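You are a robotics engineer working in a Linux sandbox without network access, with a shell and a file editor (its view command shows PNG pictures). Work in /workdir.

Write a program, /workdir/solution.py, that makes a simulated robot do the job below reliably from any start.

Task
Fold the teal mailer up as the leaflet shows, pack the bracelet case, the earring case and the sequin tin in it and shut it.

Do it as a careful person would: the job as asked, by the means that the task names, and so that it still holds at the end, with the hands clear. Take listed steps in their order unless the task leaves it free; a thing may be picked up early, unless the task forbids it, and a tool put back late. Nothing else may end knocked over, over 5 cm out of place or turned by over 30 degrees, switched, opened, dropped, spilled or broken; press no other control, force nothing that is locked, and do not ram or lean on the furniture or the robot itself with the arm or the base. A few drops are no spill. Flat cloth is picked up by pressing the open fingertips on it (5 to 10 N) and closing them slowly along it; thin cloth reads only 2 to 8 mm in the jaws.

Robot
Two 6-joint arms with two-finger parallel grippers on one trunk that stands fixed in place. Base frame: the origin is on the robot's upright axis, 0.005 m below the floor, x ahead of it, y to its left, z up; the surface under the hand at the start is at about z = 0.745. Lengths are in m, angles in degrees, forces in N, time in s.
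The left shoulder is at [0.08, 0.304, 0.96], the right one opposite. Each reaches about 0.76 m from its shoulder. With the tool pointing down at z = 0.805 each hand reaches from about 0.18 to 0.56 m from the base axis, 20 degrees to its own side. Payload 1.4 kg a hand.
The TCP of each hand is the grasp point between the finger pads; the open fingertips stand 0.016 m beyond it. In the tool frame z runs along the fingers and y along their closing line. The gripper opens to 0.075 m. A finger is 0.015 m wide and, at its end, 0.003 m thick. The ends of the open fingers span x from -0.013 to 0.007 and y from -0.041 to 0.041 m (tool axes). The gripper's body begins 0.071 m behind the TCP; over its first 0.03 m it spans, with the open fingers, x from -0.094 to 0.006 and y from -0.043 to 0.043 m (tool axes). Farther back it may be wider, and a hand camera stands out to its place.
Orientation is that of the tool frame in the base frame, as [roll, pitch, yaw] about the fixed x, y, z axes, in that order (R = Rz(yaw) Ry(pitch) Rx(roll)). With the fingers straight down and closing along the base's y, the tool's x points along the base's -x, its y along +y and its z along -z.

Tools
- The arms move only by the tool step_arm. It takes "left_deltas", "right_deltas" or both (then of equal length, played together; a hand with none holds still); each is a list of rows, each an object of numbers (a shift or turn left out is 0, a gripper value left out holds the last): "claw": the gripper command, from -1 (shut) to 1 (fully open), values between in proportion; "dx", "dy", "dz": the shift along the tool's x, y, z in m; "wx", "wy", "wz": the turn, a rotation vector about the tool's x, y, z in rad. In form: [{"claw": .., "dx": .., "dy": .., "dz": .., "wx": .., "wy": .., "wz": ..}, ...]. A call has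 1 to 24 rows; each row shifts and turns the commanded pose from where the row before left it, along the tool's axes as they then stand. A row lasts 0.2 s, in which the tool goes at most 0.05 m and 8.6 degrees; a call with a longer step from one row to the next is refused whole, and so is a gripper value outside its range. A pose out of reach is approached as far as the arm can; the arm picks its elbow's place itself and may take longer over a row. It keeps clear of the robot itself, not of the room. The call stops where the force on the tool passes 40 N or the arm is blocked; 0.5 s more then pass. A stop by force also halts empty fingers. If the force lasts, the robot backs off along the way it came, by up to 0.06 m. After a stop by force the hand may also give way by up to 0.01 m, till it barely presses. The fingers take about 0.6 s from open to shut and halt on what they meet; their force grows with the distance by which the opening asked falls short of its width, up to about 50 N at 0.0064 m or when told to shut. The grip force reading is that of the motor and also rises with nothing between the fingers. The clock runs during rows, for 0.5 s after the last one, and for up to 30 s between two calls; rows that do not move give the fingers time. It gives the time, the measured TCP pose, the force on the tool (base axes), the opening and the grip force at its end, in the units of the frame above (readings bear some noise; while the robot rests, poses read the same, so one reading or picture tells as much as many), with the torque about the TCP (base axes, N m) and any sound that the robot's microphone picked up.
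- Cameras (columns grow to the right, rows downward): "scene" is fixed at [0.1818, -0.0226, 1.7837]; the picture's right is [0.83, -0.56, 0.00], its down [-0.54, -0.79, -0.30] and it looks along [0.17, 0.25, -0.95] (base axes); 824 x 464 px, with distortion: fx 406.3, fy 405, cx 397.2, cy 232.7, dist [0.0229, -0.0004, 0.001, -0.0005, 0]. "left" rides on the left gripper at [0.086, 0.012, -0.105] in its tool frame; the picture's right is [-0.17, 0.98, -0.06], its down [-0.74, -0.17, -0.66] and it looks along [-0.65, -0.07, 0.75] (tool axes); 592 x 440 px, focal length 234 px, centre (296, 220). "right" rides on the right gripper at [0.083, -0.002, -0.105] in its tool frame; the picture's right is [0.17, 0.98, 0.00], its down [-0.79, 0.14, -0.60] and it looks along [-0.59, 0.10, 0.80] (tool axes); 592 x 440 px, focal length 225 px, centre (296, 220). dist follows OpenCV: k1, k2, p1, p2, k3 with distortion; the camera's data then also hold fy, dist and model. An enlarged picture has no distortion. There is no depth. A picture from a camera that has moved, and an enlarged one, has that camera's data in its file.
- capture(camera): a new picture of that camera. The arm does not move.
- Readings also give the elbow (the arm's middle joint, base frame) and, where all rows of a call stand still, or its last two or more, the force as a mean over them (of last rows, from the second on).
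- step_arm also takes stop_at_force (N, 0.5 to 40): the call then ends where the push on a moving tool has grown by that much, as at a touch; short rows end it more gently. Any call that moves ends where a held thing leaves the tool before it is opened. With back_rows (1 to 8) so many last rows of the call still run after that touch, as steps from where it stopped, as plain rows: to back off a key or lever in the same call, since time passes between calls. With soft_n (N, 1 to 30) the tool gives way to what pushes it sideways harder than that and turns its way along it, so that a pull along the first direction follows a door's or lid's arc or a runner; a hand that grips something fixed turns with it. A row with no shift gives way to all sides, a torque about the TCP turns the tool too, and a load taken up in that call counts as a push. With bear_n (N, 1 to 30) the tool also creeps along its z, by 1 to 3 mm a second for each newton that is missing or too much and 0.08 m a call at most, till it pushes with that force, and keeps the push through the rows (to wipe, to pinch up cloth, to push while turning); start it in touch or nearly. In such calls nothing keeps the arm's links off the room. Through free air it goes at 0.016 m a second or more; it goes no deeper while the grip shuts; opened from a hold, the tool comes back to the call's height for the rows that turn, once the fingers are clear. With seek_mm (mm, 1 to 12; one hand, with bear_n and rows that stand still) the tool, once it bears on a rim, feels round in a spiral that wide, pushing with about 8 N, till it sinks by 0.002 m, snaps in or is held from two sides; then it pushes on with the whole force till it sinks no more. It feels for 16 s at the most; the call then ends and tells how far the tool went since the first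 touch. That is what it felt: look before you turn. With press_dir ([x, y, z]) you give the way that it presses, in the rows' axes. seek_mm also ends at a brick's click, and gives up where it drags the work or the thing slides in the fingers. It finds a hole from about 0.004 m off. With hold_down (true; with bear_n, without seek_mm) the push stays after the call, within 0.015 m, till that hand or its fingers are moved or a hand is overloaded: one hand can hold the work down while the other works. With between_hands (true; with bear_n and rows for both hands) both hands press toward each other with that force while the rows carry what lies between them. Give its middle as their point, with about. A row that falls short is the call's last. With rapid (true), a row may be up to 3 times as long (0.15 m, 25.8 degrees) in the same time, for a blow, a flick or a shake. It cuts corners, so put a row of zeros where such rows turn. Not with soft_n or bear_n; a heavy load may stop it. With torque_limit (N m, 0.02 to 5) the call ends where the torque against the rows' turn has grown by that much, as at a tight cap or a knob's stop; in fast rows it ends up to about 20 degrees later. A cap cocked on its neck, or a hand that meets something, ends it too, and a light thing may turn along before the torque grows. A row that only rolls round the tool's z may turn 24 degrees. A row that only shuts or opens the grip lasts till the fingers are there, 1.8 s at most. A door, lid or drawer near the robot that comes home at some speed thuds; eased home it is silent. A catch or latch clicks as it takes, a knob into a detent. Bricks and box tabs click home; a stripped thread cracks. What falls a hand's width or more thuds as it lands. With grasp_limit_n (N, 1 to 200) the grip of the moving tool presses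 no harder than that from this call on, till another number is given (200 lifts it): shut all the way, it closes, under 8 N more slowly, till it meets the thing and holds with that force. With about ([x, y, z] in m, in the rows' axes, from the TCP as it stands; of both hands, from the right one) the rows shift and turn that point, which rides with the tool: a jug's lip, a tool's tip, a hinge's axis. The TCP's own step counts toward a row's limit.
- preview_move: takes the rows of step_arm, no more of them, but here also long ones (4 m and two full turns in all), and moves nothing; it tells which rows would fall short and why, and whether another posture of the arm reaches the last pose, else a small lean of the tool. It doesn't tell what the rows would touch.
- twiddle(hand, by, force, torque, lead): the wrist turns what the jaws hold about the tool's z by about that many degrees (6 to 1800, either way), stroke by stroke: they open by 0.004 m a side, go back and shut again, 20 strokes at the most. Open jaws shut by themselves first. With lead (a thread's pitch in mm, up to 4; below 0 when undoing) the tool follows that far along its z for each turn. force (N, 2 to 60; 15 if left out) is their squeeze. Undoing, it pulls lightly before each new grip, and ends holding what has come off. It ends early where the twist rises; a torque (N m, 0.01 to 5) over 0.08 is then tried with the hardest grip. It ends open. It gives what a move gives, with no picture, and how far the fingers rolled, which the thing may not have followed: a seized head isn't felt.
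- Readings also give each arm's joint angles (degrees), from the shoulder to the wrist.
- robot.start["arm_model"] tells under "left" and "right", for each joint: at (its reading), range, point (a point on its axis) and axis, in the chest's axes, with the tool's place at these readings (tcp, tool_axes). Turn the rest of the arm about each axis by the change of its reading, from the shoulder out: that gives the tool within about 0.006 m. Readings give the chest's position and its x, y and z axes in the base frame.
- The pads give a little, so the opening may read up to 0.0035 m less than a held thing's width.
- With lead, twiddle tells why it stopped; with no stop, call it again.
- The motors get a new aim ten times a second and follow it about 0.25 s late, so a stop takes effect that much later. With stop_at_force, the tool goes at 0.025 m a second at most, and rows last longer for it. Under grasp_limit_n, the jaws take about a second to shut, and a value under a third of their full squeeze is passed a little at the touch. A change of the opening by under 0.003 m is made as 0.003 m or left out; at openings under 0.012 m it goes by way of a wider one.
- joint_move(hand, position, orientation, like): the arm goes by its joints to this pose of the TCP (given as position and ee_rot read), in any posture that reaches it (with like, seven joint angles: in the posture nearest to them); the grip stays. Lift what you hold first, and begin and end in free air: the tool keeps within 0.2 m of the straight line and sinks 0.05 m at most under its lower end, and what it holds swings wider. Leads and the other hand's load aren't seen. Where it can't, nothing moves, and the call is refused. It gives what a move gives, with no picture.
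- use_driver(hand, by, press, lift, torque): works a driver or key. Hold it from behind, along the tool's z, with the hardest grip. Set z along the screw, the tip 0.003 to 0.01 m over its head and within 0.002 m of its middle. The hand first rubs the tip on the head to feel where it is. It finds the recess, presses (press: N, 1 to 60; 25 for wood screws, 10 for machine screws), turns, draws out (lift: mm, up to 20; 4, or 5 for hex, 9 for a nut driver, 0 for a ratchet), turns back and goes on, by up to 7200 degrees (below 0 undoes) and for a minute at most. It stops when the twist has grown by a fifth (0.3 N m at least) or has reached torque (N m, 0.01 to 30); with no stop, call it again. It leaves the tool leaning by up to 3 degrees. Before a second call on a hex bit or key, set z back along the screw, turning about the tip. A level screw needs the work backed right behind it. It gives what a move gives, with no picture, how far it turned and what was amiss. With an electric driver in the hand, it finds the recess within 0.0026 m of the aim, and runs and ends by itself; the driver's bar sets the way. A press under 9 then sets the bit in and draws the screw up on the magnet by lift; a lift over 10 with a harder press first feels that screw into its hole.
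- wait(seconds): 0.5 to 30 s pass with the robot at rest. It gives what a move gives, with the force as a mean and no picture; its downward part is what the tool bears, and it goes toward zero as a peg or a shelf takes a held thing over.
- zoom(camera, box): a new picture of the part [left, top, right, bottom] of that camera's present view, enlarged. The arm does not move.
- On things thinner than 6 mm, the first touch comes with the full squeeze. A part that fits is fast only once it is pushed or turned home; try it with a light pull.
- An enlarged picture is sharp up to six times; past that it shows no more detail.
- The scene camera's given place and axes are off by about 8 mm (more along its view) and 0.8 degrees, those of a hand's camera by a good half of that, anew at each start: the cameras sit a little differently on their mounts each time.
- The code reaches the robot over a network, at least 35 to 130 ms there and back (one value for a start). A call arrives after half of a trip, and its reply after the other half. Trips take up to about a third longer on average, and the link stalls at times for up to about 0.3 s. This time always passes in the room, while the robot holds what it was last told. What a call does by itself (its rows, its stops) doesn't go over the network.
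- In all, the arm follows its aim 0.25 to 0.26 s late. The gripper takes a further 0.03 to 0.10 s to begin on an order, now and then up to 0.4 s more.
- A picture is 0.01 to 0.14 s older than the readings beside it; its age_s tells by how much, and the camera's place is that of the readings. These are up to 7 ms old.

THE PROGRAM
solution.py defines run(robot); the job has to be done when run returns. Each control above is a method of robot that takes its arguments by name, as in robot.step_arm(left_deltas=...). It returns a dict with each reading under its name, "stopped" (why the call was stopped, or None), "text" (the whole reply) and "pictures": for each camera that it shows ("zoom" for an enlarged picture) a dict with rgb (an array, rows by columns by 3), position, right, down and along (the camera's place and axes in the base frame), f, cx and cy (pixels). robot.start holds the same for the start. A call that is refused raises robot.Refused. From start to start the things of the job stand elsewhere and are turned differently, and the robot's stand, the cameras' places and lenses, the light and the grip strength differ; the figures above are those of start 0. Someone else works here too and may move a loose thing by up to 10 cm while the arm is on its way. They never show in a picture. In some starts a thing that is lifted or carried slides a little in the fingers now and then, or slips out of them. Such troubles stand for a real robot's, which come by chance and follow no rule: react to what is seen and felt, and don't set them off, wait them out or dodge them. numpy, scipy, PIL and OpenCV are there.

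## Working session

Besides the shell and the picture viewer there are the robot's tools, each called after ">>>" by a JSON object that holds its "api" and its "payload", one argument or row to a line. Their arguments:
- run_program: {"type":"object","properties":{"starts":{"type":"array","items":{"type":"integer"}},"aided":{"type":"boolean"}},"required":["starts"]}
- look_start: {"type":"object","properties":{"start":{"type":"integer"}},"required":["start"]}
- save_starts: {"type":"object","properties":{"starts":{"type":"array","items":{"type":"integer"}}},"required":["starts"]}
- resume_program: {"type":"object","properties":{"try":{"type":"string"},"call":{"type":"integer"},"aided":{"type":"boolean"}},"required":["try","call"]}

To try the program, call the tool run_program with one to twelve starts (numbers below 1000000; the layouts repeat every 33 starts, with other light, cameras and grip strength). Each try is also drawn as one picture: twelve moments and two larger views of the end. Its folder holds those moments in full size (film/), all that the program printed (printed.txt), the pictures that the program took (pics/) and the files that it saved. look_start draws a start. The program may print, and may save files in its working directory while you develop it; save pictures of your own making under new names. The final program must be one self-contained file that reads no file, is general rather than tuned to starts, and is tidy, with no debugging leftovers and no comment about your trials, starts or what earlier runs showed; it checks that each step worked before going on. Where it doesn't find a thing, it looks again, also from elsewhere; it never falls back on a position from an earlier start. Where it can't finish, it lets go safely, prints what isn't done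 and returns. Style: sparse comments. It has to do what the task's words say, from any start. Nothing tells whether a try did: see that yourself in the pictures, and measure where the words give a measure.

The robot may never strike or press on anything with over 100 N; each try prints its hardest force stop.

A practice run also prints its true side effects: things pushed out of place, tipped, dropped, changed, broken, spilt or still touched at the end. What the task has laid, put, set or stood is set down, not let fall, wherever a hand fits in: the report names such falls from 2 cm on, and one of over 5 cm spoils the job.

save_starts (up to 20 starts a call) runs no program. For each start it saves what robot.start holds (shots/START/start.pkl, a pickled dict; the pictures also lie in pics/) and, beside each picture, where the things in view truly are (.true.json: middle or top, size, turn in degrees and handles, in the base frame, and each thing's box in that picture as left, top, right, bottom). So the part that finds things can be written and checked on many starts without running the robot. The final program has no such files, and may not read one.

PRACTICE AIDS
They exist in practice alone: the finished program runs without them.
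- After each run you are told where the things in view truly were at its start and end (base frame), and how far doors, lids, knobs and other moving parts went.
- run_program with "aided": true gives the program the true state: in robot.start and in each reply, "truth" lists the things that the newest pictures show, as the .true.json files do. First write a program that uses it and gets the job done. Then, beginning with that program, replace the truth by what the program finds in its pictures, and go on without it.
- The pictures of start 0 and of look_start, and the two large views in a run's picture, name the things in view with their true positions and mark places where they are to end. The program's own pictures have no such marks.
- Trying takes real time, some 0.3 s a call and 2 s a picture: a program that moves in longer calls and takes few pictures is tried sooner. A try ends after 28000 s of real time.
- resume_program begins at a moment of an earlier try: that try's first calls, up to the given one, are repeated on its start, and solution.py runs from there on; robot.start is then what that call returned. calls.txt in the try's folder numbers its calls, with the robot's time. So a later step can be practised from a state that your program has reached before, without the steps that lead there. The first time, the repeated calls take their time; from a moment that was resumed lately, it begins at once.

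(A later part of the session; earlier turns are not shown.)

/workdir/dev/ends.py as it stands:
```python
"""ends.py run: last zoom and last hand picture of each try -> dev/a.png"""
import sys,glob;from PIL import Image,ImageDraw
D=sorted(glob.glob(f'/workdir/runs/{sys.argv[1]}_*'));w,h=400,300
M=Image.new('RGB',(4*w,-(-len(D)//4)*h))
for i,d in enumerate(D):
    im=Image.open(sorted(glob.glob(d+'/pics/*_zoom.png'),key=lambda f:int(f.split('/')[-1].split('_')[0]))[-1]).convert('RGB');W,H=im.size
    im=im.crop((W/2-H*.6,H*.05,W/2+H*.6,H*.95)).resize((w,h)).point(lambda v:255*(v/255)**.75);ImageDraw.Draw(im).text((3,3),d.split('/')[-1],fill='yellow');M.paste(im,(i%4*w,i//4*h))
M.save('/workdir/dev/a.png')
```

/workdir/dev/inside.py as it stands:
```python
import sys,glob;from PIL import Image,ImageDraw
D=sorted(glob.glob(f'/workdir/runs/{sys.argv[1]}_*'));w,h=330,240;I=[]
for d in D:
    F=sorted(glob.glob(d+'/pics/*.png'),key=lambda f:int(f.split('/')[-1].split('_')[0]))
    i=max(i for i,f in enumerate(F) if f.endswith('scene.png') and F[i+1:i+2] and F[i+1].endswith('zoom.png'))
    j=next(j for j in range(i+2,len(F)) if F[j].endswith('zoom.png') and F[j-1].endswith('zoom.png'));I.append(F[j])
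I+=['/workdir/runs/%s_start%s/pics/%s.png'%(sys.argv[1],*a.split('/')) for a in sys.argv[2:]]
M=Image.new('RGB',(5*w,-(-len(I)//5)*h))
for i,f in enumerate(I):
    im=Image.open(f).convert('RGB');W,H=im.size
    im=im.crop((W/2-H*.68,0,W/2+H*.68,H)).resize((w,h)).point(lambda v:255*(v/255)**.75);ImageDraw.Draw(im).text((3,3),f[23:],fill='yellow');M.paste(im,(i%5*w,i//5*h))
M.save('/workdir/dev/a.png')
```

>>> {"api": "run_program", "payload": {
  "starts": [422,423,424,425,428,429,430,431,432,438,442,460]
}}

```text
start 422: the program ran to its end; ended at 1400 s after 760 calls; force stops 0; side effects: none; picture: runs/157_start422/film.png
truly, at the start (base frame, m): teal mailer middle [0.327, 0.155, 0.741], turned -90.0 degrees; bracelet case middle [0.367, -0.185, 0.757], turned 157.0 degrees; teal mailer inside top [0.331, 0.155, 0.743], turned -90.0 degrees; earring case middle [0.464, -0.226, 0.757], turned 80.0 degrees; sequin tin middle [0.534, -0.235, 0.757], turned -91.0 degrees; teal mailer front wall middle [0.235, 0.154, 0.741], turned to 0.0 degrees (shut 90.0, open 0.0); teal mailer right front ear middle [0.236, 0.032, 0.741], turned to -0.0 degrees (shut 90.0, open 0.0); teal mailer right outer wall middle [0.328, 0.025, 0.741], turned to 0.0 degrees (shut 90.0, open 0.0); teal mailer right wall top middle [0.328, -0.01, 0.741], turned to 0.0 degrees (shut 90.0, open 0.0); teal mailer right inner wall middle [0.329, -0.044, 0.741], turned to 0.0 degrees (shut 90.0, open 0.0); teal mailer right back ear middle [0.42, 0.033, 0.741], turned to 0.0 degrees (shut 90.0, open 0.0); teal mailer back wall middle [0.42, 0.156, 0.741], turned to -0.0 degrees (shut 90.0, open 0.0); teal mailer left front ear middle [0.235, 0.277, 0.741], turned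 to -0.0 degrees (shut 90.0, open 0.0); teal mailer left outer wall middle [0.326, 0.285, 0.741], turned to 0.0 degrees (shut 90.0, open 0.0); teal mailer left wall top middle [0.326, 0.32, 0.741], turned to 0.0 degrees (shut 90.0, open 0.0); teal mailer left back ear middle [0.418, 0.278, 0.741], turned to 0.0 degrees (shut 90.0, open 0.0)
truly, at the end (base frame, m): teal mailer middle [0.432, 0.063, 0.741], turned -81.0 degrees; order board middle [0.419, -0.226, 0.744], turned 73.0 degrees; polishing cloth middle [0.464, 0.716, 0.757], its own corners [[0.51, 0.796, 0.74], [0.458, 0.8, 0.748], [0.447, 0.621, 0.74], [0.547, 0.709, 0.753]], 29% lying open; teal mailer right wall top middle [0.447, -0.03, 0.804], turned to 93.4 degrees (shut 90.0, open 0.0); teal mailer right front ear middle [0.413, -0.036, 0.772], turned to 89.5 degrees (shut 90.0, open 0.0); teal mailer right outer wall middle [0.448, -0.034, 0.773], turned to 89.6 degrees (shut 90.0, open 0.0); teal mailer right inner wall middle [0.447, -0.027, 0.773], turned to 85.9 degrees (shut 90.0, open 0.0); teal mailer right lid wing middle [0.446, -0.021, 0.779], turned to 93.9 degrees (shut 90.0, open 0.0)
truly, parts that move: teal mailer front wall turns from 90 (shut) to 0 (open) degrees: 0 at the start, 0 to 146.9 on the way, 89.2 at the end; teal mailer right front ear turns from 90 (shut) to 0 (open) degrees: -0 at the start, -22.3 to 151.5 on the way, 89.5 at the end; teal mailer right outer wall turns from 90 (shut) to 0 (open) degrees: 0 at the start, -0.1 to 90.4 on the way, 89.6 at the end; teal mailer right wall top turns from 90 (shut) to 0 (open) degrees: 0 at the start, -0.9 to 106.1 on the way, 93.4 at the end; teal mailer right inner wall turns from 90 (shut) to 0 (open) degrees: 0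 at the start, -3.3 to 105.1 on the way, 85.9 at the end; teal mailer right back ear turns from 90 (shut) to 0 (open) degrees: 0 at the start, -54.9 to 157.8 on the way, 89.5 at the end; teal mailer back wall turns from 90 (shut) to 0 (open) degrees: -0 at the start, -0.3 to 154.2 on the way, 91.2 at the end; teal mailer left front ear turns from 90 (shut) to 0 (open) degrees: -0 at the start, -22.3 to 154.9 on the way, 89.5 at the end
The mailer is packed and shut.

start 423: the program ran to its end; ended at 1591 s after 831 calls; force stops 0; side effects: none; picture: runs/157_start423/film.png
truly, at the start (base frame, m): teal mailer middle [0.375, 0.022, 0.735], turned -96.0 degrees; bracelet case middle [0.425, -0.367, 0.751], turned -1.0 degrees; teal mailer inside top [0.379, 0.022, 0.736], turned -96.0 degrees; earring case middle [0.359, -0.309, 0.751], turned -159.0 degrees; sequin tin middle [0.28, -0.254, 0.751], turned -113.0 degrees; teal mailer front wall middle [0.283, 0.031, 0.735], turned to 0.0 degrees (shut 90.0, open 0.0); teal mailer right front ear middle [0.272, -0.091, 0.735], turned to -0.0 degrees (shut 90.0, open 0.0); teal mailer left front ear middle [0.296, 0.153, 0.735], turned to -0.0 degrees (shut 90.0, open 0.0); teal mailer right outer wall middle [0.363, -0.107, 0.735], turned to 0.0 degrees (shut 90.0, open 0.0); order board middle [0.372, -0.324, 0.738], turned -126.0 degrees; teal mailer left outer wall middle [0.388, 0.152, 0.735], turned to 0.0 degrees (shut 90.0, open 0.0); teal mailer right wall top middle [0.359, -0.142, 0.735], turned to 0.0 degrees (shut 90.0, open 0.0); teal mailer back wall middle [0.468, 0.013, 0.735], turned to -0.0 degrees (shut 90.0, open 0.0); teal mailer right inner wall middle [0.356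, -0.176, 0.735], turned to 0.0 degrees (shut 90.0, open 0.0); teal mailer left wall top middle [0.391, 0.186, 0.735], turned to 0.0 degrees (shut 90.0, open 0.0); teal mailer right back ear middle [0.455, -0.108, 0.735], turned to 0.0 degrees (shut 90.0, open 0.0)
truly, at the end (base frame, m): teal mailer middle [0.373, 0.08, 0.735], turned -74.0 degrees; order board middle [0.373, -0.323, 0.738], turned -127.0 degrees; teal mailer left wall top middle [0.347, 0.171, 0.798], turned to 89.5 degrees (shut 90.0, open 0.0); teal mailer left outer wall middle [0.346, 0.175, 0.767], turned to 89.6 degrees (shut 90.0, open 0.0)
truly, parts that move: teal mailer front wall turns from 90 (shut) to 0 (open) degrees: 0 at the start, 0 to 150.8 on the way, 89.2 at the end; teal mailer right front ear turns from 90 (shut) to 0 (open) degrees: -0 at the start, -36.1 to 154.7 on the way, 89.5 at the end; teal mailer left front ear turns from 90 (shut) to 0 (open) degrees: -0 at the start, -36.1 to 152.9 on the way, 89.5 at the end; teal mailer right outer wall turns from 90 (shut) to 0 (open) degrees: 0 at the start, 0 to 90.4 on the way, 89.6 at the end; teal mailer left outer wall turns from 90 (shut) to 0 (open) degrees: 0 at the start, -0.1 to 90.4 on the way, 89.6 at the end; teal mailer right wall top turns from 90 (shut) to 0 (open) degrees: 0 at the start, -0.5 to 100.6 on the way, 91.1 at the end; teal mailer back wall turns from 90 (shut) to 0 (open) degrees: -0 at the start, -0 to 158.7 on the way, 91.2 at the end; teal mailer right inner wall turns from 90 (shut) to 0 (open) degrees: 0 at the start, -2.2 to 111.1 on the way, 88.2 at the end
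While trying to raise the front wall: an arm fell short.
While trying to raise the front wall: an arm fell short.
While trying to raise the front wall: an arm fell short.
The mailer is packed and shut.

start 424: the program ran to its end; ended at 1444 s after 788 calls; force stops 0; side effects: none; picture: runs/157_start424/film.png
truly, at the start (base frame, m): teal mailer middle [0.316, 0.206, 0.736], turned -80.0 degrees; bracelet case middle [0.527, -0.137, 0.752], turned -46.0 degrees; teal mailer inside top [0.32, 0.206, 0.738], turned -80.0 degrees; earring case middle [0.433, -0.159, 0.752], turned -152.0 degrees; sequin tin middle [0.345, -0.151, 0.752], turned -71.0 degrees; teal mailer back wall middle [0.408, 0.222, 0.736], turned to -0.0 degrees (shut 90.0, open 0.0); teal mailer right outer wall middle [0.339, 0.078, 0.736], turned to 0.0 degrees (shut 90.0, open 0.0); teal mailer front wall middle [0.225, 0.189, 0.736], turned to 0.0 degrees (shut 90.0, open 0.0); teal mailer right back ear middle [0.428, 0.101, 0.736], turned to 0.0 degrees (shut 90.0, open 0.0); order board middle [0.448, -0.152, 0.739], turned -79.0 degrees; teal mailer right wall top middle [0.345, 0.043, 0.736], turned to 0.0 degrees (shut 90.0, open 0.0); teal mailer left outer wall middle [0.293, 0.334, 0.736], turned to 0.0 degrees (shut 90.0, open 0.0); teal mailer right inner wall middle [0.351, 0.009, 0.736], turned to 0.0 degrees (shut 90.0, open 0.0); teal mailer left back ear middle [0.385, 0.342, 0.736], turned to 0.0 degrees (shut 90.0, open 0.0); teal mailer right front ear middle [0.247, 0.069, 0.736], turned to -0.0 degrees (shut 90.0, open 0.0); teal mailer lid middle [0.498, 0.238, 0.736], turned to 0.0 degrees (shut 90.0, open 0.0)
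truly, at the end (base frame, m): teal mailer middle [0.406, 0.08, 0.736], turned -83.0 degrees; order board middle [0.451, -0.15, 0.739], turned -79.0 degrees; teal mailer right wall top middle [0.416, -0.015, 0.799], turned to 88.0 degrees (shut 90.0, open 0.0); teal mailer right front ear middle [0.382, -0.019, 0.767], turned to 89.5 degrees (shut 90.0, open 0.0); teal mailer right outer wall middle [0.417, -0.018, 0.768], turned to 89.6 degrees (shut 90.0, open 0.0); teal mailer right inner wall middle [0.416, -0.011, 0.768], turned to 91.3 degrees (shut 90.0, open 0.0); teal mailer right lid wing middle [0.415, -0.005, 0.773], turned to 94.2 degrees (shut 90.0, open 0.0); teal mailer front wall middle [0.344, 0.073, 0.767], turned to 89.2 degrees (shut 90.0, open 0.0); teal mailer tuck flap middle [0.347, 0.073, 0.766], turned to 88.6 degrees (shut 90.0, open 0.0); teal mailer lid middle [0.406, 0.08, 0.797], turned to 91.0 degrees (shut 90.0, open 0.0); teal mailer left wall top middle [0.395, 0.174, 0.799], turned to 89.8 degrees (shut 90.0, open 0.0)
truly, parts that move: teal mailer back wall turns from 90 (shut) to 0 (open) degrees: -0 at the start, -0.1 to 154.6 on the way, 91.2 at the end; teal mailer right outer wall turns from 90 (shut) to 0 (open) degrees: 0 at the start, 0 to 90.4 on the way, 89.6 at the end; teal mailer front wall turns from 90 (shut) to 0 (open) degrees: 0 at the start, 0 to 148.4 on the way, 89.2 at the end; teal mailer right back ear turns from 90 (shut) to 0 (open) degrees: 0 at the start, -55.9 to 154.6 on the way, 89.6 at the end; teal mailer right wall top turns from 90 (shut) to 0 (open) degrees: 0 at the start, -1 to 88.6 on the way, 88 at the end; teal mailer left outer wall turns from 90 (shut) to 0 (open) degrees: 0 at the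 start, -0.1 to 90.4 on the way, 89.6 at the end; teal mailer right inner wall turns from 90 (shut) to 0 (open) degrees: 0 at the start, 0 to 113.1 on the way, 91.3 at the end; teal mailer left back ear turns from 90 (shut) to 0 (open) degrees: 0 at the start, -55.9 to 152.4 on the way, 89.6 at the end
The mailer is packed and shut.

start 425: the program ran to its end; ended at 1404 s after 764 calls; force stops 0; side effects: none; picture: runs/157_start425/film.png
truly, at the start (base frame, m): teal mailer middle [0.358, 0.163, 0.736], turned -54.0 degrees; bracelet case middle [0.528, -0.131, 0.752], turned 20.0 degrees; teal mailer inside top [0.361, 0.165, 0.738], turned -54.0 degrees; earring case middle [0.42, -0.105, 0.752], turned -37.0 degrees; sequin tin middle [0.334, -0.126, 0.752], turned 75.0 degrees; teal mailer back wall middle [0.433, 0.218, 0.736], turned to -0.0 degrees (shut 90.0, open 0.0); teal mailer front wall middle [0.283, 0.107, 0.736], turned to 0.0 degrees (shut 90.0, open 0.0); teal mailer left outer wall middle [0.281, 0.267, 0.736], turned to 0.0 degrees (shut 90.0, open 0.0); teal mailer left back ear middle [0.359, 0.315, 0.736], turned to 0.0 degrees (shut 90.0, open 0.0); teal mailer left front ear middle [0.211, 0.206, 0.736], turned to -0.0 degrees (shut 90.0, open 0.0); teal mailer right outer wall middle [0.435, 0.058, 0.736], turned to 0.0 degrees (shut 90.0, open 0.0); teal mailer left wall top middle [0.26, 0.295, 0.736], turned to 0.0 degrees (shut 90.0, open 0.0); teal mailer right back ear middle [0.504, 0.119, 0.736], turned to 0.0 degrees (shut 90.0, open 0.0); teal mailer right front ear middle [0.357, 0.01, 0.736], turned to -0.0 degrees (shut 90.0, open 0.0); teal mailer lid middle [0.506, 0.272, 0.736], turned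 to -0.0 degrees (shut 90.0, open 0.0); teal mailer right wall top middle [0.456, 0.03, 0.736], turned to 0.0 degrees (shut 90.0, open 0.0)
truly, at the end (base frame, m): teal mailer middle [0.395, 0.09, 0.736], turned -80.0 degrees; order board middle [0.44, -0.115, 0.739], turned -91.0 degrees; polishing cloth middle [0.434, 0.799, 0.753], its own corners [[0.474, 0.882, 0.736], [0.422, 0.881, 0.743], [0.425, 0.703, 0.736], [0.517, 0.798, 0.748]], 29% lying open; teal mailer right wall top middle [0.412, -0.004, 0.799], turned to 91.1 degrees (shut 90.0, open 0.0); teal mailer right front ear middle [0.378, -0.01, 0.767], turned to 89.5 degrees (shut 90.0, open 0.0); teal mailer right outer wall middle [0.413, -0.007, 0.768], turned to 89.6 degrees (shut 90.0, open 0.0); teal mailer right inner wall middle [0.411, 0.0, 0.768], turned to 88.3 degrees (shut 90.0, open 0.0); teal mailer right lid wing middle [0.411, 0.006, 0.774], turned to 93.4 degrees (shut 90.0, open 0.0); teal mailer left wall top middle [0.379, 0.184, 0.8], turned to 89.9 degrees (shut 90.0, open 0.0); teal mailer front wall middle [0.334, 0.079, 0.768], turned to 89.2 degrees (shut 90.0, open 0.0); teal mailer tuck flap middle [0.337, 0.08, 0.767], turned to 88.6 degrees (shut 90.0, open 0.0); teal mailer left outer wall middle [0.378, 0.187, 0.768], turned to 89.6 degrees (shut 90.0, open 0.0); teal mailer lid middle [0.396, 0.09, 0.797], turned to 91.0 degrees (shut 90.0, open 0.0); teal mailer left front ear middle [0.345, 0.177, 0.767], turned to 89.5 degrees (shut 90.0, open 0.0); teal mailer left inner wall middle [0.379, 0.18, 0.769], turned to 89.4 degrees (shut 90.0, open 0.0)
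truly, parts that move: teal mailer back wall turns from 90 (shut) to 0 (open) degrees: -0 at the start, -0 to 154.7 on the way, 91.2 at the end; teal mailer front wall turns from 90 (shut) to 0 (open) degrees: 0 at the start, 0 to 149.6 on the way, 89.2 at the end; teal mailer left outer wall turns from 90 (shut) to 0 (open) degrees: 0 at the start, -0.1 to 90.4 on the way, 89.6 at the end; teal mailer left back ear turns from 90 (shut) to 0 (open) degrees: 0 at the start, -57.2 to 154.2 on the way, 89.6 at the end; teal mailer left front ear turns from 90 (shut) to 0 (open) degrees: -0 at the start, -30.6 to 153.9 on the way, 89.5 at the end; teal mailer right outer wall turns from 90 (shut) to 0 (open) degrees: 0 at the start, 0 to 90.4 on the way, 89.6 at the end; teal mailer left wall top turns from 90 (shut) to 0 (open) degrees: 0 at the start, -1.4 to 101.1 on the way, 89.9 at the end; teal mailer right back ear turns from 90 (shut) to 0 (open) degrees: 0 at the start, -57.2 to 154.2 on the way, 89.5 at the end
The mailer is packed and shut.

start 428: the program ran to its end; ended at 1463 s after 762 calls; force stops 0; side effects: none; picture: runs/157_start428/film.png
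truly, at the start (base frame, m): teal mailer middle [0.434, -0.034, 0.744], turned -84.0 degrees; bracelet case middle [0.372, -0.341, 0.76], turned -158.0 degrees; teal mailer inside top [0.438, -0.033, 0.745], turned -84.0 degrees; earring case middle [0.472, -0.32, 0.76], turned 134.0 degrees; sequin tin middle [0.552, -0.334, 0.76], turned 106.0 degrees; teal mailer front wall middle [0.341, -0.044, 0.744], turned to 0.0 degrees (shut 90.0, open 0.0); teal mailer left front ear middle [0.329, 0.078, 0.744], turned to -0.0 degrees (shut 90.0, open 0.0); order board middle [0.436, -0.33, 0.747], turned 94.0 degrees; teal mailer left outer wall middle [0.419, 0.096, 0.744], turned to 0.0 degrees (shut 90.0, open 0.0); teal mailer right front ear middle [0.356, -0.165, 0.744], turned to -0.0 degrees (shut 90.0, open 0.0); teal mailer right inner wall middle [0.455, -0.232, 0.744], turned to 0.0 degrees (shut 90.0, open 0.0); teal mailer left wall top middle [0.416, 0.13, 0.744], turned to 0.0 degrees (shut 90.0, open 0.0); teal mailer right wall top middle [0.452, -0.198, 0.744], turned to 0.0 degrees (shut 90.0, open 0.0); teal mailer left inner wall middle [0.412, 0.164, 0.744], turned to 0.0 degrees (shut 90.0, open 0.0); teal mailer right outer wall middle [0.448, -0.163, 0.744], turned to 0.0 degrees (shut 90.0, open 0.0); teal mailer back wall middle [0.526, -0.024, 0.744], turned to -0.0 degrees (shut 90.0, open 0.0)
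truly, at the end (base frame, m): teal mailer middle [0.4, 0.117, 0.744], turned -100.0 degrees; order board middle [0.437, -0.329, 0.747], turned 94.0 degrees; teal mailer left wall top middle [0.416, 0.211, 0.807], turned to 89.2 degrees (shut 90.0, open 0.0); teal mailer left outer wall middle [0.416, 0.214, 0.775], turned to 89.6 degrees (shut 90.0, open 0.0); teal mailer left inner wall middle [0.415, 0.207, 0.776], turned to 90.2 degrees (shut 90.0, open 0.0); teal mailer left lid wing middle [0.415, 0.202, 0.781], turned to 92.2 degrees (shut 90.0, open 0.0)
truly, parts that move: teal mailer front wall turns from 90 (shut) to 0 (open) degrees: 0 at the start, 0 to 152.7 on the way, 89.2 at the end; teal mailer left front ear turns from 90 (shut) to 0 (open) degrees: -0 at the start, -42.5 to 154.5 on the way, 89.5 at the end; teal mailer left outer wall turns from 90 (shut) to 0 (open) degrees: 0 at the start, -0.1 to 90.5 on the way, 89.6 at the end; teal mailer right front ear turns from 90 (shut) to 0 (open) degrees: -0 at the start, -42.5 to 154.8 on the way, 89.5 at the end; teal mailer right inner wall turns from 90 (shut) to 0 (open) degrees: 0 at the start, 0 to 110.9 on the way, 87.2 at the end; teal mailer left wall top turns from 90 (shut) to 0 (open) degrees: 0 at the start, -0.9 to 107.3 on the way, 89.2 at the end; teal mailer right wall top turns from 90 (shut) to 0 (open) degrees: 0 at the start, -1.9 to 100.1 on the way, 92.1 at the end; teal mailer left inner wall turns from 90 (shut) to 0 (open) degrees: 0 at the start, -4.3 to 108.1 on the way, 90.2 at the end
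The mailer is packed and shut.

start 429: the program ran to its end; ended at 1489 s after 819 calls; force stops 0; side effects: none; picture: runs/157_start429/film.png
truly, at the start (base frame, m): teal mailer middle [0.313, 0.252, 0.746], turned -47.0 degrees; bracelet case middle [0.46, -0.031, 0.762], turned 32.0 degrees; teal mailer inside top [0.316, 0.255, 0.748], turned -47.0 degrees; earring case middle [0.335, -0.006, 0.762], turned -83.0 degrees; sequin tin middle [0.271, -0.007, 0.762], turned 52.0 degrees; teal mailer front wall middle [0.245, 0.188, 0.746], turned to 0.0 degrees (shut 90.0, open 0.0); teal mailer back wall middle [0.381, 0.316, 0.746], turned to -0.0 degrees (shut 90.0, open 0.0); order board middle [0.38, -0.026, 0.749], turned -93.0 degrees; teal mailer right front ear middle [0.33, 0.1, 0.746], turned to -0.0 degrees (shut 90.0, open 0.0); teal mailer right outer wall middle [0.402, 0.157, 0.746], turned to 0.0 degrees (shut 90.0, open 0.0); teal mailer left outer wall middle [0.224, 0.347, 0.746], turned to 0.0 degrees (shut 90.0, open 0.0); teal mailer left front ear middle [0.162, 0.278, 0.746], turned to -0.0 degrees (shut 90.0, open 0.0); teal mailer right back ear middle [0.464, 0.225, 0.746], turned to 0.0 degrees (shut 90.0, open 0.0); teal mailer left back ear middle [0.296, 0.404, 0.746], turned to 0.0 degrees (shut 90.0, open 0.0); teal mailer right wall top middle [0.426, 0.132, 0.746], turned to 0.0 degrees (shut 90.0, open 0.0); teal mailer left wall top middle [0.2, 0.372, 0.746], turned to 0.0 degrees (shut 90.0, open 0.0)
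truly, at the end (base frame, m): teal mailer middle [0.435, 0.175, 0.805], turned -128.0 degrees; bracelet case middle [0.46, -0.031, 0.762], turned 32.0 degrees; teal mailer inside top [0.437, 0.173, 0.801], turned -128.0 degrees; earring case middle [0.335, -0.006, 0.762], turned -83.0 degrees; sequin tin middle [0.271, -0.007, 0.762], turned 52.0 degrees; order board middle [0.38, -0.026, 0.749], turned -93.0 degrees; polishing cloth middle [0.386, 0.869, 0.762], its own corners [[0.427, 0.951, 0.745], [0.375, 0.951, 0.752], [0.376, 0.773, 0.745], [0.47, 0.867, 0.758]], 29% lying open; teal mailer right lid wing middle [0.475, 0.003, 0.773], turned to 1.5 degrees (shut 90.0, open 0.0); teal mailer right wall top middle [0.423, 0.063, 0.823], turned to 91.7 degrees (shut 90.0, open 0.0); teal mailer left outer wall middle [0.52, 0.233, 0.814], turned to 89.6 degrees (shut 90.0, open 0.0); teal mailer front wall middle [0.445, 0.167, 0.872], turned to 90.7 degrees (shut 90.0, open 0.0); teal mailer left inner wall middle [0.515, 0.228, 0.814], turned to 89.0 degrees (shut 90.0, open 0.0); teal mailer right outer wall middle [0.398, 0.078, 0.814], turned to 89.6 degrees (shut 90.0, open 0.0); teal mailer right inner wall middle [0.402, 0.084, 0.814], turned to 87.6 degrees (shut 90.0, open 0.0)
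truly, parts that move: teal mailer front wall turns from 90 (shut) to 0 (open) degrees: 0 at the start, 0 to 147.8 on the way, 90.7 at the end; teal mailer back wall turns from 90 (shut) to 0 (open) degrees: -0 at the start, -0 to 157 on the way, 90.4 at the end; teal mailer right front ear turns from 90 (shut) to 0 (open) degrees: -0 at the start, -25.1 to 156 on the way, 89.5 at the end; teal mailer right outer wall turns from 90 (shut) to 0 (open) degrees: 0 at the start, 0 to 90.5 on the way, 89.6 at the end; teal mailer left outer wall turns from 90 (shut) to 0 (open) degrees: 0 at the start, -0.1 to 90.5 on the way, 89.6 at the end; teal mailer left front ear turns from 90 (shut) to 0 (open) degrees: -0 at the start, -25.1 to 153 on the way, 89.5 at the end; teal mailer right back ear turns from 90 (shut) to 0 (open) degrees: 0 at the start, -64.4 to 152.7 on the way, 89.5 at the end; teal mailer left back ear turns from 90 (shut) to 0 (open) degrees: 0 at the start, -64.4 to 150.9 on the way, 89.5 at the end
While trying to pack the bracelet case: the bracelet case has moved.
While trying to pack the bracelet case: the bracelet case is not in sight.
While trying to pack the bracelet case: the bracelet case is not in sight.
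While trying to pack the bracelet case: the bracelet case is not in sight.
While trying to pack the bracelet case: the bracelet case is not in sight.
While trying to pack the bracelet case: the bracelet case is not in sight.
While trying to pack the bracelet case: the bracelet case is not in sight.
While trying to pack the bracelet case: the bracelet case is not in sight.
Not done: pack the bracelet case, pack the earring case, pack the sequin tin, fold the right wing, fold the left wing, fold the tuck flap, shut the lid.

start 430: the program ran to its end; ended at 1435 s after 768 calls; force stops 0; side effects: none; picture: runs/157_start430/film.png
truly, at the start (base frame, m): teal mailer middle [0.364, 0.125, 0.744], turned -90.0 degrees; bracelet case middle [0.287, -0.121, 0.761], turned -158.0 degrees; teal mailer inside top [0.368, 0.125, 0.746], turned -90.0 degrees; earring case middle [0.392, -0.113, 0.761], turned 57.0 degrees; sequin tin middle [0.469, -0.104, 0.761], turned 154.0 degrees; teal mailer front wall middle [0.272, 0.126, 0.744], turned to 0.0 degrees (shut 90.0, open 0.0); order board middle [0.367, -0.101, 0.748], turned 96.0 degrees; teal mailer right inner wall middle [0.363, -0.074, 0.744], turned to -0.0 degrees (shut 90.0, open 0.0); teal mailer right wall top middle [0.364, -0.04, 0.744], turned to -0.0 degrees (shut 90.0, open 0.0); teal mailer left front ear middle [0.273, 0.248, 0.744], turned to -0.0 degrees (shut 90.0, open 0.0); teal mailer right front ear middle [0.272, 0.003, 0.744], turned to -0.0 degrees (shut 90.0, open 0.0); teal mailer left outer wall middle [0.365, 0.255, 0.744], turned to -0.0 degrees (shut 90.0, open 0.0); teal mailer right outer wall middle [0.364, -0.005, 0.744], turned to 0.0 degrees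 (shut 90.0, open 0.0); teal mailer back wall middle [0.457, 0.125, 0.744], turned to -0.0 degrees (shut 90.0, open 0.0); teal mailer left wall top middle [0.365, 0.29, 0.744], turned to 0.0 degrees (shut 90.0, open 0.0); teal mailer left back ear middle [0.456, 0.247, 0.744], turned to 0.0 degrees (shut 90.0, open 0.0)
truly, at the end (base frame, m): teal mailer middle [0.392, 0.119, 0.744], turned -80.0 degrees; order board middle [0.366, -0.101, 0.747], turned 94.0 degrees; teal mailer right wall top middle [0.408, 0.025, 0.807], turned to 92.5 degrees (shut 90.0, open 0.0); teal mailer right front ear middle [0.374, 0.02, 0.775], turned to 89.5 degrees (shut 90.0, open 0.0); teal mailer left wall top middle [0.376, 0.213, 0.807], turned to 89.6 degrees (shut 90.0, open 0.0); teal mailer right outer wall middle [0.408, 0.022, 0.776], turned to 89.6 degrees (shut 90.0, open 0.0); teal mailer left outer wall middle [0.375, 0.216, 0.776], turned to 89.6 degrees (shut 90.0, open 0.0); teal mailer right inner wall middle [0.407, 0.029, 0.776], turned to 86.8 degrees (shut 90.0, open 0.0); teal mailer right lid wing middle [0.406, 0.035, 0.781], turned to 93.3 degrees (shut 90.0, open 0.0); teal mailer left front ear middle [0.342, 0.207, 0.775], turned to 89.5 degrees (shut 90.0, open 0.0); teal mailer left inner wall middle [0.376, 0.209, 0.776], turned to 89.8 degrees (shut 90.0, open 0.0); teal mailer left lid wing middle [0.378, 0.203, 0.781], turned to 94.4 degrees (shut 90.0, open 0.0); polishing cloth middle [0.552, 0.799, 0.76], its own corners [[0.605, 0.874, 0.743], [0.553, 0.883, 0.75], [0.527, 0.706, 0.743], [0.634, 0.785, 0.756]], 29% lying open
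truly, parts that move: teal mailer front wall turns from 90 (shut) to 0 (open) degrees: 0 at the start, 0 to 149.4 on the way, 89.2 at the end; teal mailer right inner wall turns from 90 (shut) to 0 (open) degrees: -0 at the start, -5.4 to 110.9 on the way, 86.8 at the end; teal mailer right wall top turns from 90 (shut) to 0 (open) degrees: -0 at the start, -0.7 to 105.4 on the way, 92.5 at the end; teal mailer left front ear turns from 90 (shut) to 0 (open) degrees: -0 at the start, -30.2 to 155.1 on the way, 89.5 at the end; teal mailer right front ear turns from 90 (shut) to 0 (open) degrees: -0 at the start, -30.2 to 152.9 on the way, 89.5 at the end; teal mailer left outer wall turns from 90 (shut) to 0 (open) degrees: -0 at the start, -0.1 to 90.5 on the way, 89.6 at the end; teal mailer right outer wall turns from 90 (shut) to 0 (open) degrees: 0 at the start, 0 to 90.4 on the way, 89.6 at the end; teal mailer back wall turns from 90 (shut) to 0 (open) degrees: -0 at the start, -0.3 to 158.7 on the way, 91.2 at the end
The mailer is packed and shut.

start 431: the program ran to its end; ended at 1484 s after 784 calls; force stops 0; side effects: none; picture: runs/157_start431/film.png
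truly, at the start (base frame, m): teal mailer middle [0.468, 0.107, 0.748], turned -176.0 degrees; bracelet case middle [0.423, -0.353, 0.764], turned 69.0 degrees; teal mailer inside top [0.469, 0.103, 0.749], turned -176.0 degrees; earring case middle [0.375, -0.254, 0.764], turned 15.0 degrees; sequin tin middle [0.321, -0.17, 0.764], turned 84.0 degrees; order board middle [0.377, -0.287, 0.751], turned -145.0 degrees; teal mailer right lid wing middle [0.372, -0.086, 0.748], turned to 0.0 degrees (shut 90.0, open 0.0); teal mailer right inner wall middle [0.27, 0.093, 0.748], turned to 0.0 degrees (shut 90.0, open 0.0); teal mailer right wall top middle [0.304, 0.095, 0.748], turned to 0.0 degrees (shut 90.0, open 0.0); teal mailer right outer wall middle [0.339, 0.098, 0.748], turned to 0.0 degrees (shut 90.0, open 0.0); teal mailer tuck flap middle [0.488, -0.164, 0.748], turned to -0.0 degrees (shut 90.0, open 0.0); teal mailer right back ear middle [0.353, 0.007, 0.748], turned to 0.0 degrees (shut 90.0, open 0.0); teal mailer right front ear middle [0.34, 0.19, 0.748], turned to -0.0 degrees (shut 90.0, open 0.0); teal mailer lid middle [0.482, -0.077, 0.748], turned to 0.0 degrees (shut 90.0, open 0.0); teal mailer back wall middle [0.475, 0.014, 0.748], turned to -0.0 degrees (shut 90.0, open 0.0); teal mailer front wall middle [0.462, 0.2, 0.748], turned to 0.0 degrees (shut 90.0, open 0.0)
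truly, at the end (base frame, m): teal mailer middle [0.425, 0.088, 0.748], turned -89.0 degrees; order board middle [0.378, -0.287, 0.751], turned -145.0 degrees; teal mailer left wall top middle [0.423, 0.183, 0.811], turned to 88.9 degrees (shut 90.0, open 0.0); teal mailer left front ear middle [0.389, 0.182, 0.778], turned to 89.5 degrees (shut 90.0, open 0.0); teal mailer left outer wall middle [0.423, 0.186, 0.78], turned to 89.6 degrees (shut 90.0, open 0.0)
truly, parts that move: teal mailer right lid wing turns from 90 (shut) to 0 (open) degrees: 0 at the start, 0 to 172 on the way, 93.6 at the end; teal mailer right inner wall turns from 90 (shut) to 0 (open) degrees: 0 at the start, -0.5 to 111.2 on the way, 90.9 at the end; teal mailer right wall top turns from 90 (shut) to 0 (open) degrees: 0 at the start, -0.1 to 102.7 on the way, 88.5 at the end; teal mailer right outer wall turns from 90 (shut) to 0 (open) degrees: 0 at the start, 0 to 90.4 on the way, 89.6 at the end; teal mailer tuck flap turns from 90 (shut) to 0 (open) degrees: -0 at the start, -0 to 126.9 on the way, 88.6 at the end; teal mailer right back ear turns from 90 (shut) to 0 (open) degrees: 0 at the start, -53.2 to 155.1 on the way, 89.5 at the end; teal mailer right front ear turns from 90 (shut) to 0 (open) degrees: -0 at the start, -30.4 to 154.7 on the way, 89.5 at the end; teal mailer lid turns from 90 (shut) to 0 (open) degrees: 0 at the start, -29.6 to 91 on the way, 91 at the end
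While trying to lock the right wall: an arm fell short.
The mailer is packed and shut.

start 432: the program ran to its end; ended at 1406 s after 755 calls; force stops 0; side effects: none; picture: runs/157_start432/film.png
truly, at the start (base frame, m): teal mailer middle [0.441, 0.228, 0.747], turned -104.0 degrees; bracelet case middle [0.57, -0.175, 0.763], turned 155.0 degrees; teal mailer inside top [0.445, 0.227, 0.749], turned -104.0 degrees; earring case middle [0.453, -0.131, 0.763], turned -142.0 degrees; sequin tin middle [0.361, -0.133, 0.763], turned 45.0 degrees; teal mailer front wall middle [0.351, 0.25, 0.747], turned to 0.0 degrees (shut 90.0, open 0.0); teal mailer right front ear middle [0.323, 0.131, 0.747], turned to -0.0 degrees (shut 90.0, open 0.0); teal mailer right outer wall middle [0.41, 0.102, 0.747], turned to 0.0 degrees (shut 90.0, open 0.0); teal mailer right wall top middle [0.402, 0.068, 0.747], turned to 0.0 degrees (shut 90.0, open 0.0); teal mailer left front ear middle [0.38, 0.369, 0.747], turned to -0.0 degrees (shut 90.0, open 0.0); teal mailer right inner wall middle [0.394, 0.034, 0.747], turned to 0.0 degrees (shut 90.0, open 0.0); teal mailer back wall middle [0.531, 0.206, 0.747], turned to -0.0 degrees (shut 90.0, open 0.0); teal mailer left outer wall middle [0.471, 0.355, 0.747], turned to 0.0 degrees (shut 90.0, open 0.0); teal mailer right back ear middle [0.501, 0.088, 0.747], turned to 0.0 degrees (shut 90.0, open 0.0); teal mailer left wall top middle [0.479, 0.388, 0.747], turned to 0.0 degrees (shut 90.0, open 0.0); teal mailer left back ear middle [0.559, 0.326, 0.747], turned to 0.0 degrees (shut 90.0, open 0.0)
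truly, at the end (base frame, m): teal mailer middle [0.382, 0.123, 0.747], turned -90.0 degrees; order board middle [0.485, -0.149, 0.75], turned -95.0 degrees; teal mailer right wall top middle [0.381, 0.028, 0.81], turned to 93.3 degrees (shut 90.0, open 0.0); teal mailer right front ear middle [0.347, 0.028, 0.778], turned to 89.5 degrees (shut 90.0, open 0.0); teal mailer right outer wall middle [0.381, 0.024, 0.779], turned to 89.6 degrees (shut 90.0, open 0.0); teal mailer left wall top middle [0.382, 0.218, 0.81], turned to 90.0 degrees (shut 90.0, open 0.0); teal mailer right inner wall middle [0.381, 0.031, 0.779], turned to 86.1 degrees (shut 90.0, open 0.0); teal mailer right lid wing middle [0.382, 0.037, 0.784], turned to 93.9 degrees (shut 90.0, open 0.0); teal mailer left front ear middle [0.348, 0.218, 0.778], turned to 89.5 degrees (shut 90.0, open 0.0); teal mailer left outer wall middle [0.382, 0.221, 0.779], turned to 89.6 degrees (shut 90.0, open 0.0); teal mailer left inner wall middle [0.382, 0.214, 0.779], turned to 89.3 degrees (shut 90.0, open 0.0); teal mailer left lid wing middle [0.382, 0.208, 0.784], turned to 93.4 degrees (shut 90.0, open 0.0); polishing cloth middle [0.601, 0.75, 0.763], its own corners [[0.652, 0.827, 0.746], [0.6, 0.833, 0.753], [0.58, 0.656, 0.746], [0.684, 0.738, 0.759]], 29% lying open
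truly, parts that move: teal mailer front wall turns from 90 (shut) to 0 (open) degrees: 0 at the start, 0 to 154.4 on the way, 89.2 at the end; teal mailer right front ear turns from 90 (shut) to 0 (open) degrees: -0 at the start, -48.4 to 157.8 on the way, 89.5 at the end; teal mailer right outer wall turns from 90 (shut) to 0 (open) degrees: 0 at the start, 0 to 90.4 on the way, 89.6 at the end; teal mailer right wall top turns from 90 (shut) to 0 (open) degrees: 0 at the start, -1.7 to 106.6 on the way, 93.3 at the end; teal mailer left front ear turns from 90 (shut) to 0 (open) degrees: -0 at the start, -48.4 to 152.8 on the way, 89.5 at the end; teal mailer right inner wall turns from 90 (shut) to 0 (open) degrees: 0 at the start, -6 to 110.4 on the way, 86.1 at the end; teal mailer back wall turns from 90 (shut) to 0 (open) degrees: -0 at the start, -0.2 to 159.4 on the way, 91.2 at the end; teal mailer left outer wall turns from 90 (shut) to 0 (open) degrees: 0 at the start, -0.1 to 90.5 on the way, 89.6 at the end
The mailer is packed and shut.

start 438: the program ran to its end; ended at 1624 s after 843 calls; force stops 1, the hardest at 54 N; side effects: none; picture: runs/157_start438/film.png
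truly, at the start (base frame, m): teal mailer middle [0.413, -0.024, 0.743], turned -92.0 degrees; bracelet case middle [0.477, -0.353, 0.76], turned -71.0 degrees; teal mailer inside top [0.417, -0.025, 0.745], turned -92.0 degrees; earring case middle [0.396, -0.315, 0.76], turned -4.0 degrees; sequin tin middle [0.317, -0.267, 0.76], turned 167.0 degrees; teal mailer front wall middle [0.321, -0.021, 0.743], turned to 0.0 degrees (shut 90.0, open 0.0); teal mailer left front ear middle [0.326, 0.101, 0.743], turned to 0.0 degrees (shut 90.0, open 0.0); teal mailer left outer wall middle [0.417, 0.106, 0.743], turned to 0.0 degrees (shut 90.0, open 0.0); teal mailer left wall top middle [0.419, 0.14, 0.743], turned to -0.0 degrees (shut 90.0, open 0.0); teal mailer right front ear middle [0.318, -0.144, 0.743], turned to -0.0 degrees (shut 90.0, open 0.0); teal mailer left inner wall middle [0.42, 0.175, 0.743], turned to -0.0 degrees (shut 90.0, open 0.0); teal mailer right inner wall middle [0.407, -0.223, 0.743], turned to -0.0 degrees (shut 90.0, open 0.0); order board middle [0.423, -0.313, 0.747], turned -124.0 degrees; teal mailer right outer wall middle [0.409, -0.154, 0.743], turned to 0.0 degrees (shut 90.0, open 0.0); teal mailer right wall top middle [0.408, -0.189, 0.743], turned to -0.0 degrees (shut 90.0, open 0.0); teal mailer back wall middle [0.507, -0.027, 0.743], turned to -0.0 degrees (shut 90.0, open 0.0)
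truly, at the end (base frame, m): teal mailer middle [0.404, 0.085, 0.743], turned -91.0 degrees; order board middle [0.424, -0.31, 0.746], turned -126.0 degrees; polishing cloth middle [0.596, 0.608, 0.758], its own corners [[0.691, 0.677, 0.742], [0.632, 0.688, 0.748], [0.491, 0.548, 0.743], [0.638, 0.46, 0.742]], 38% lying open; teal mailer left wall top middle [0.407, 0.18, 0.806], turned to 89.1 degrees (shut 90.0, open 0.0); teal mailer left front ear middle [0.373, 0.181, 0.774], turned to 89.5 degrees (shut 90.0, open 0.0); teal mailer left outer wall middle [0.407, 0.184, 0.775], turned to 89.6 degrees (shut 90.0, open 0.0)
truly, parts that move: teal mailer front wall turns from 90 (shut) to 0 (open) degrees: 0 at the start, 0 to 146.4 on the way, 89.2 at the end; teal mailer left front ear turns from 90 (shut) to 0 (open) degrees: 0 at the start, -21.3 to 156.1 on the way, 89.5 at the end; teal mailer left outer wall turns from 90 (shut) to 0 (open) degrees: 0 at the start, -0.1 to 90.5 on the way, 89.6 at the end; teal mailer left wall top turns from 90 (shut) to 0 (open) degrees: -0 at the start, -1.4 to 104.4 on the way, 89.1 at the end; teal mailer right front ear turns from 90 (shut) to 0 (open) degrees: -0 at the start, -21.3 to 154.3 on the way, 89.5 at the end; teal mailer left inner wall turns from 90 (shut) to 0 (open) degrees: -0 at the start, -1.9 to 110.7 on the way, 90.2 at the end; teal mailer right inner wall turns from 90 (shut) to 0 (open) degrees: -0 at the start, -3 to 111 on the way, 90.7 at the end; teal mailer right outer wall turns from 90 (shut) to 0 (open) degrees: 0 at the start, 0 to 90.4 on the way, 89.6 at the end
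While trying to start the tuck flap: stopped in row 2 (left hand): the force on the tool passed its limit at 54 N (the readings are from after the stop); the commanded pose is now the measured one.
While trying to start the tuck flap: the fingers do not catch the flap.
While trying to start the tuck flap: the fingers do not catch the flap.
The mailer is packed and shut.

start 442: the program ran to its end; ended at 1489 s after 775 calls; force stops 0; side effects: none; picture: runs/157_start442/film.png
truly, at the start (base frame, m): teal mailer middle [0.471, 0.214, 0.741], turned -88.0 degrees; bracelet case middle [0.507, -0.19, 0.757], turned 101.0 degrees; teal mailer inside top [0.475, 0.214, 0.743], turned -88.0 degrees; earring case middle [0.616, -0.161, 0.757], turned -46.0 degrees; sequin tin middle [0.683, -0.096, 0.757], turned -139.0 degrees; teal mailer front wall middle [0.378, 0.21, 0.741], turned to 0.0 degrees (shut 90.0, open 0.0); teal mailer left front ear middle [0.374, 0.332, 0.741], turned to -0.0 degrees (shut 90.0, open 0.0); teal mailer right front ear middle [0.384, 0.088, 0.741], turned to -0.0 degrees (shut 90.0, open 0.0); teal mailer left outer wall middle [0.465, 0.343, 0.741], turned to 0.0 degrees (shut 90.0, open 0.0); teal mailer right outer wall middle [0.476, 0.084, 0.741], turned to 0.0 degrees (shut 90.0, open 0.0); teal mailer left wall top middle [0.464, 0.378, 0.741], turned to 0.0 degrees (shut 90.0, open 0.0); teal mailer right wall top middle [0.477, 0.049, 0.741], turned to 0.0 degrees (shut 90.0, open 0.0); teal mailer back wall middle [0.564, 0.217, 0.741], turned to -0.0 degrees (shut 90.0, open 0.0); teal mailer left inner wall middle [0.463, 0.413, 0.741], turned to 0.0 degrees (shut 90.0, open 0.0); teal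 mailer right inner wall middle [0.479, 0.015, 0.741], turned to 0.0 degrees (shut 90.0, open 0.0); teal mailer left back ear middle [0.557, 0.339, 0.741], turned to 0.0 degrees (shut 90.0, open 0.0)
truly, at the end (base frame, m): teal mailer middle [0.409, 0.06, 0.741], turned -90.0 degrees; teal mailer right wall top middle [0.408, -0.035, 0.804], turned to 90.9 degrees (shut 90.0, open 0.0); teal mailer right front ear middle [0.373, -0.035, 0.772], turned to 89.5 degrees (shut 90.0, open 0.0); teal mailer right outer wall middle [0.408, -0.039, 0.773], turned to 89.6 degrees (shut 90.0, open 0.0); teal mailer right inner wall middle [0.408, -0.032, 0.773], turned to 88.4 degrees (shut 90.0, open 0.0); teal mailer right lid wing middle [0.408, -0.026, 0.778], turned to 94.0 degrees (shut 90.0, open 0.0); order board middle [0.58, -0.155, 0.744], turned 114.0 degrees; polishing cloth middle [0.562, 0.761, 0.757], its own corners [[0.603, 0.843, 0.74], [0.551, 0.844, 0.747], [0.551, 0.665, 0.74], [0.645, 0.759, 0.753]], 29% lying open; teal mailer lid middle [0.409, 0.06, 0.802], turned to 91.0 degrees (shut 90.0, open 0.0); teal mailer front wall middle [0.347, 0.06, 0.772], turned to 89.2 degrees (shut 90.0, open 0.0); teal mailer tuck flap middle [0.35, 0.06, 0.771], turned to 88.6 degrees (shut 90.0, open 0.0)
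truly, parts that move: teal mailer front wall turns from 90 (shut) to 0 (open) degrees: 0 at the start, 0 to 157.4 on the way, 89.2 at the end; teal mailer left front ear turns from 90 (shut) to 0 (open) degrees: -0 at the start, -58.3 to 150.8 on the way, 89.5 at the end; teal mailer right front ear turns from 90 (shut) to 0 (open) degrees: -0 at the start, -58.3 to 153.1 on the way, 89.5 at the end; teal mailer left outer wall turns from 90 (shut) to 0 (open) degrees: 0 at the start, -0.1 to 90.4 on the way, 89.6 at the end; teal mailer right outer wall turns from 90 (shut) to 0 (open) degrees: 0 at the start, 0 to 90.5 on the way, 89.6 at the end; teal mailer left wall top turns from 90 (shut) to 0 (open) degrees: 0 at the start, -1 to 101.3 on the way, 90.6 at the end; teal mailer right wall top turns from 90 (shut) to 0 (open) degrees: 0 at the start, -0.8 to 107.3 on the way, 90.9 at the end; teal mailer back wall turns from 90 (shut) to 0 (open) degrees: -0 at the start, -0.1 to 156 on the way, 91.2 at the end
The mailer is packed and shut.

start 460: the program ran to its end; ended at 1561 s after 802 calls; force stops 0; side effects: none; picture: runs/157_start460/film.png
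truly, at the start (base frame, m): teal mailer middle [0.403, 0.079, 0.732], turned -108.0 degrees; bracelet case middle [0.464, -0.286, 0.748], turned 151.0 degrees; teal mailer inside top [0.407, 0.078, 0.734], turned -108.0 degrees; earring case middle [0.365, -0.242, 0.748], turned -115.0 degrees; sequin tin middle [0.281, -0.215, 0.748], turned 130.0 degrees; order board middle [0.376, -0.254, 0.735], turned -123.0 degrees; teal mailer right front ear middle [0.278, -0.008, 0.732], turned to -0.0 degrees (shut 90.0, open 0.0); teal mailer front wall middle [0.315, 0.108, 0.732], turned to 0.0 degrees (shut 90.0, open 0.0); teal mailer right outer wall middle [0.362, -0.044, 0.732], turned to 0.0 degrees (shut 90.0, open 0.0); teal mailer right wall top middle [0.351, -0.077, 0.732], turned to 0.0 degrees (shut 90.0, open 0.0); teal mailer right inner wall middle [0.34, -0.11, 0.732], turned to 0.0 degrees (shut 90.0, open 0.0); teal mailer left front ear middle [0.355, 0.224, 0.732], turned to -0.0 degrees (shut 90.0, open 0.0); teal mailer right back ear middle [0.452, -0.066, 0.732], turned to 0.0 degrees (shut 90.0, open 0.0); teal mailer back wall middle [0.492, 0.05, 0.732], turned to -0.0 degrees (shut 90.0, open 0.0); teal mailer left outer wall middle [0.444, 0.202, 0.732], turned to 0.0 degrees (shut 90.0, open 0.0); teal mailer left wall top middle [0.455, 0.236, 0.732], turned to 0.0 degrees (shut 90.0, open 0.0)
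truly, at the end (base frame, m): teal mailer middle [0.394, 0.079, 0.732], turned -86.0 degrees; order board middle [0.375, -0.255, 0.735], turned -123.0 degrees; teal mailer left wall top middle [0.388, 0.174, 0.795], turned to 89.8 degrees (shut 90.0, open 0.0); teal mailer right wall top middle [0.4, -0.016, 0.795], turned to 89.6 degrees (shut 90.0, open 0.0)
truly, parts that move: teal mailer right front ear turns from 90 (shut) to 0 (open) degrees: -0 at the start, -49.3 to 153.6 on the way, 89.5 at the end; teal mailer front wall turns from 90 (shut) to 0 (open) degrees: 0 at the start, 0 to 154.5 on the way, 89.2 at the end; teal mailer right outer wall turns from 90 (shut) to 0 (open) degrees: 0 at the start, 0 to 90.4 on the way, 89.6 at the end; teal mailer right wall top turns from 90 (shut) to 0 (open) degrees: 0 at the start, -1.2 to 95.3 on the way, 89.6 at the end; teal mailer right inner wall turns from 90 (shut) to 0 (open) degrees: 0 at the start, -0.8 to 111 on the way, 89.8 at the end; teal mailer left front ear turns from 90 (shut) to 0 (open) degrees: -0 at the start, -49.3 to 157.2 on the way, 89.5 at the end; teal mailer right back ear turns from 90 (shut) to 0 (open) degrees: 0 at the start, -35.7 to 157.9 on the way, 89.5 at the end; teal mailer back wall turns from 90 (shut) to 0 (open) degrees: -0 at the start, -0.1 to 149.1 on the way, 91.2 at the end
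While trying to start the tuck flap: an arm fell short.
The mailer is packed and shut.
```

```bash
cd /workdir && python3 dev/ends.py 157 && cp dev/a.png dev/ends157.png && python3 dev/inside.py 157 && cp dev/a.png dev/inside157.png; ls runs/157_start429 runs/157_start429/film; ls runs/157_start429/pics | grep png | sort -n | tail -150 | tr '\n' ' '
```

```text
runs/157_start429:
calls.txt
film
film.png
pics
printed.txt
solution.py

runs/157_start429/film:
00_0s.png
01_67s.png
02_124s.png
03_280s.png
04_439s.png
05_764s.png
06_952s.png
07_1068s.png
08_1198s.png
09_1344s.png
10_1414s.png
11_1489s.png
377_zoom.png 389_left.png 390_right.png 393_zoom.png 395_left.png 396_zoom.png 403_left.png 404_zoom.png 411_right.png 412_left.png 413_zoom.png 441_right.png 442_zoom.png 457_right.png 458_zoom.png 475_right.png 477_zoom.png 481_left.png 482_zoom.png 490_left.png 491_zoom.png 494_left.png 495_right.png 496_zoom.png 521_left.png 522_zoom.png 535_left.png 536_zoom.png 554_left.png 556_zoom.png 559_left.png 560_zoom.png 564_left.png 565_zoom.png 568_left.png 569_zoom.png 573_left.png 574_zoom.png 577_scene.png 578_zoom.png 581_left.png 586_left.png 592_zoom.png 593_zoom.png 594_scene.png 595_scene.png 596_zoom.png 599_left.png 603_right.png 606_left.png 609_right.png 612_left.png 615_right.png 619_left.png 622_right.png 625_left.png 627_left.png 632_zoom.png 633_zoom.png 634_scene.png 635_scene.png 636_zoom.png 639_left.png 643_right.png 646_left.png 649_right.png 652_left.png 655_right.png 658_left.png 661_right.png 665_left.png 667_left.png 672_zoom.png 673_zoom.png 674_scene.png 675_scene.png 676_zoom.png 679_left.png 683_right.png 686_left.png 689_right.png 692_left.png 695_right.png 698_left.png 701_right.png 704_left.png 707_left.png 712_zoom.png 713_zoom.png 714_scene.png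 715_scene.png 716_zoom.png 719_left.png 723_right.png 726_left.png 729_right.png 732_left.png 735_right.png 738_left.png 741_right.png 744_left.png 746_left.png 752_zoom.png 753_zoom.png 754_scene.png 755_scene.png 756_zoom.png 759_left.png 763_right.png 766_left.png 769_right.png 772_left.png 775_right.png 778_left.png 781_right.png 784_left.png 786_left.png 792_zoom.png 793_zoom.png 794_scene.png 795_scene.png 796_zoom.png 799_left.png 803_right.png 806_left.png 809_right.png 812_left.png 815_right.png 818_left.png 821_right.png 824_left.png 826_left.png 831_zoom.png 832_zoom.png 833_scene.png 834_scene.png 835_zoom.png 838_left.png 842_right.png 845_left.png 848_right.png 851_left.png 854_right.png 857_left.png 860_right.png 863_left.png 865_left.png 870_zoom.png 871_zoom.png 872_scene.png 
```

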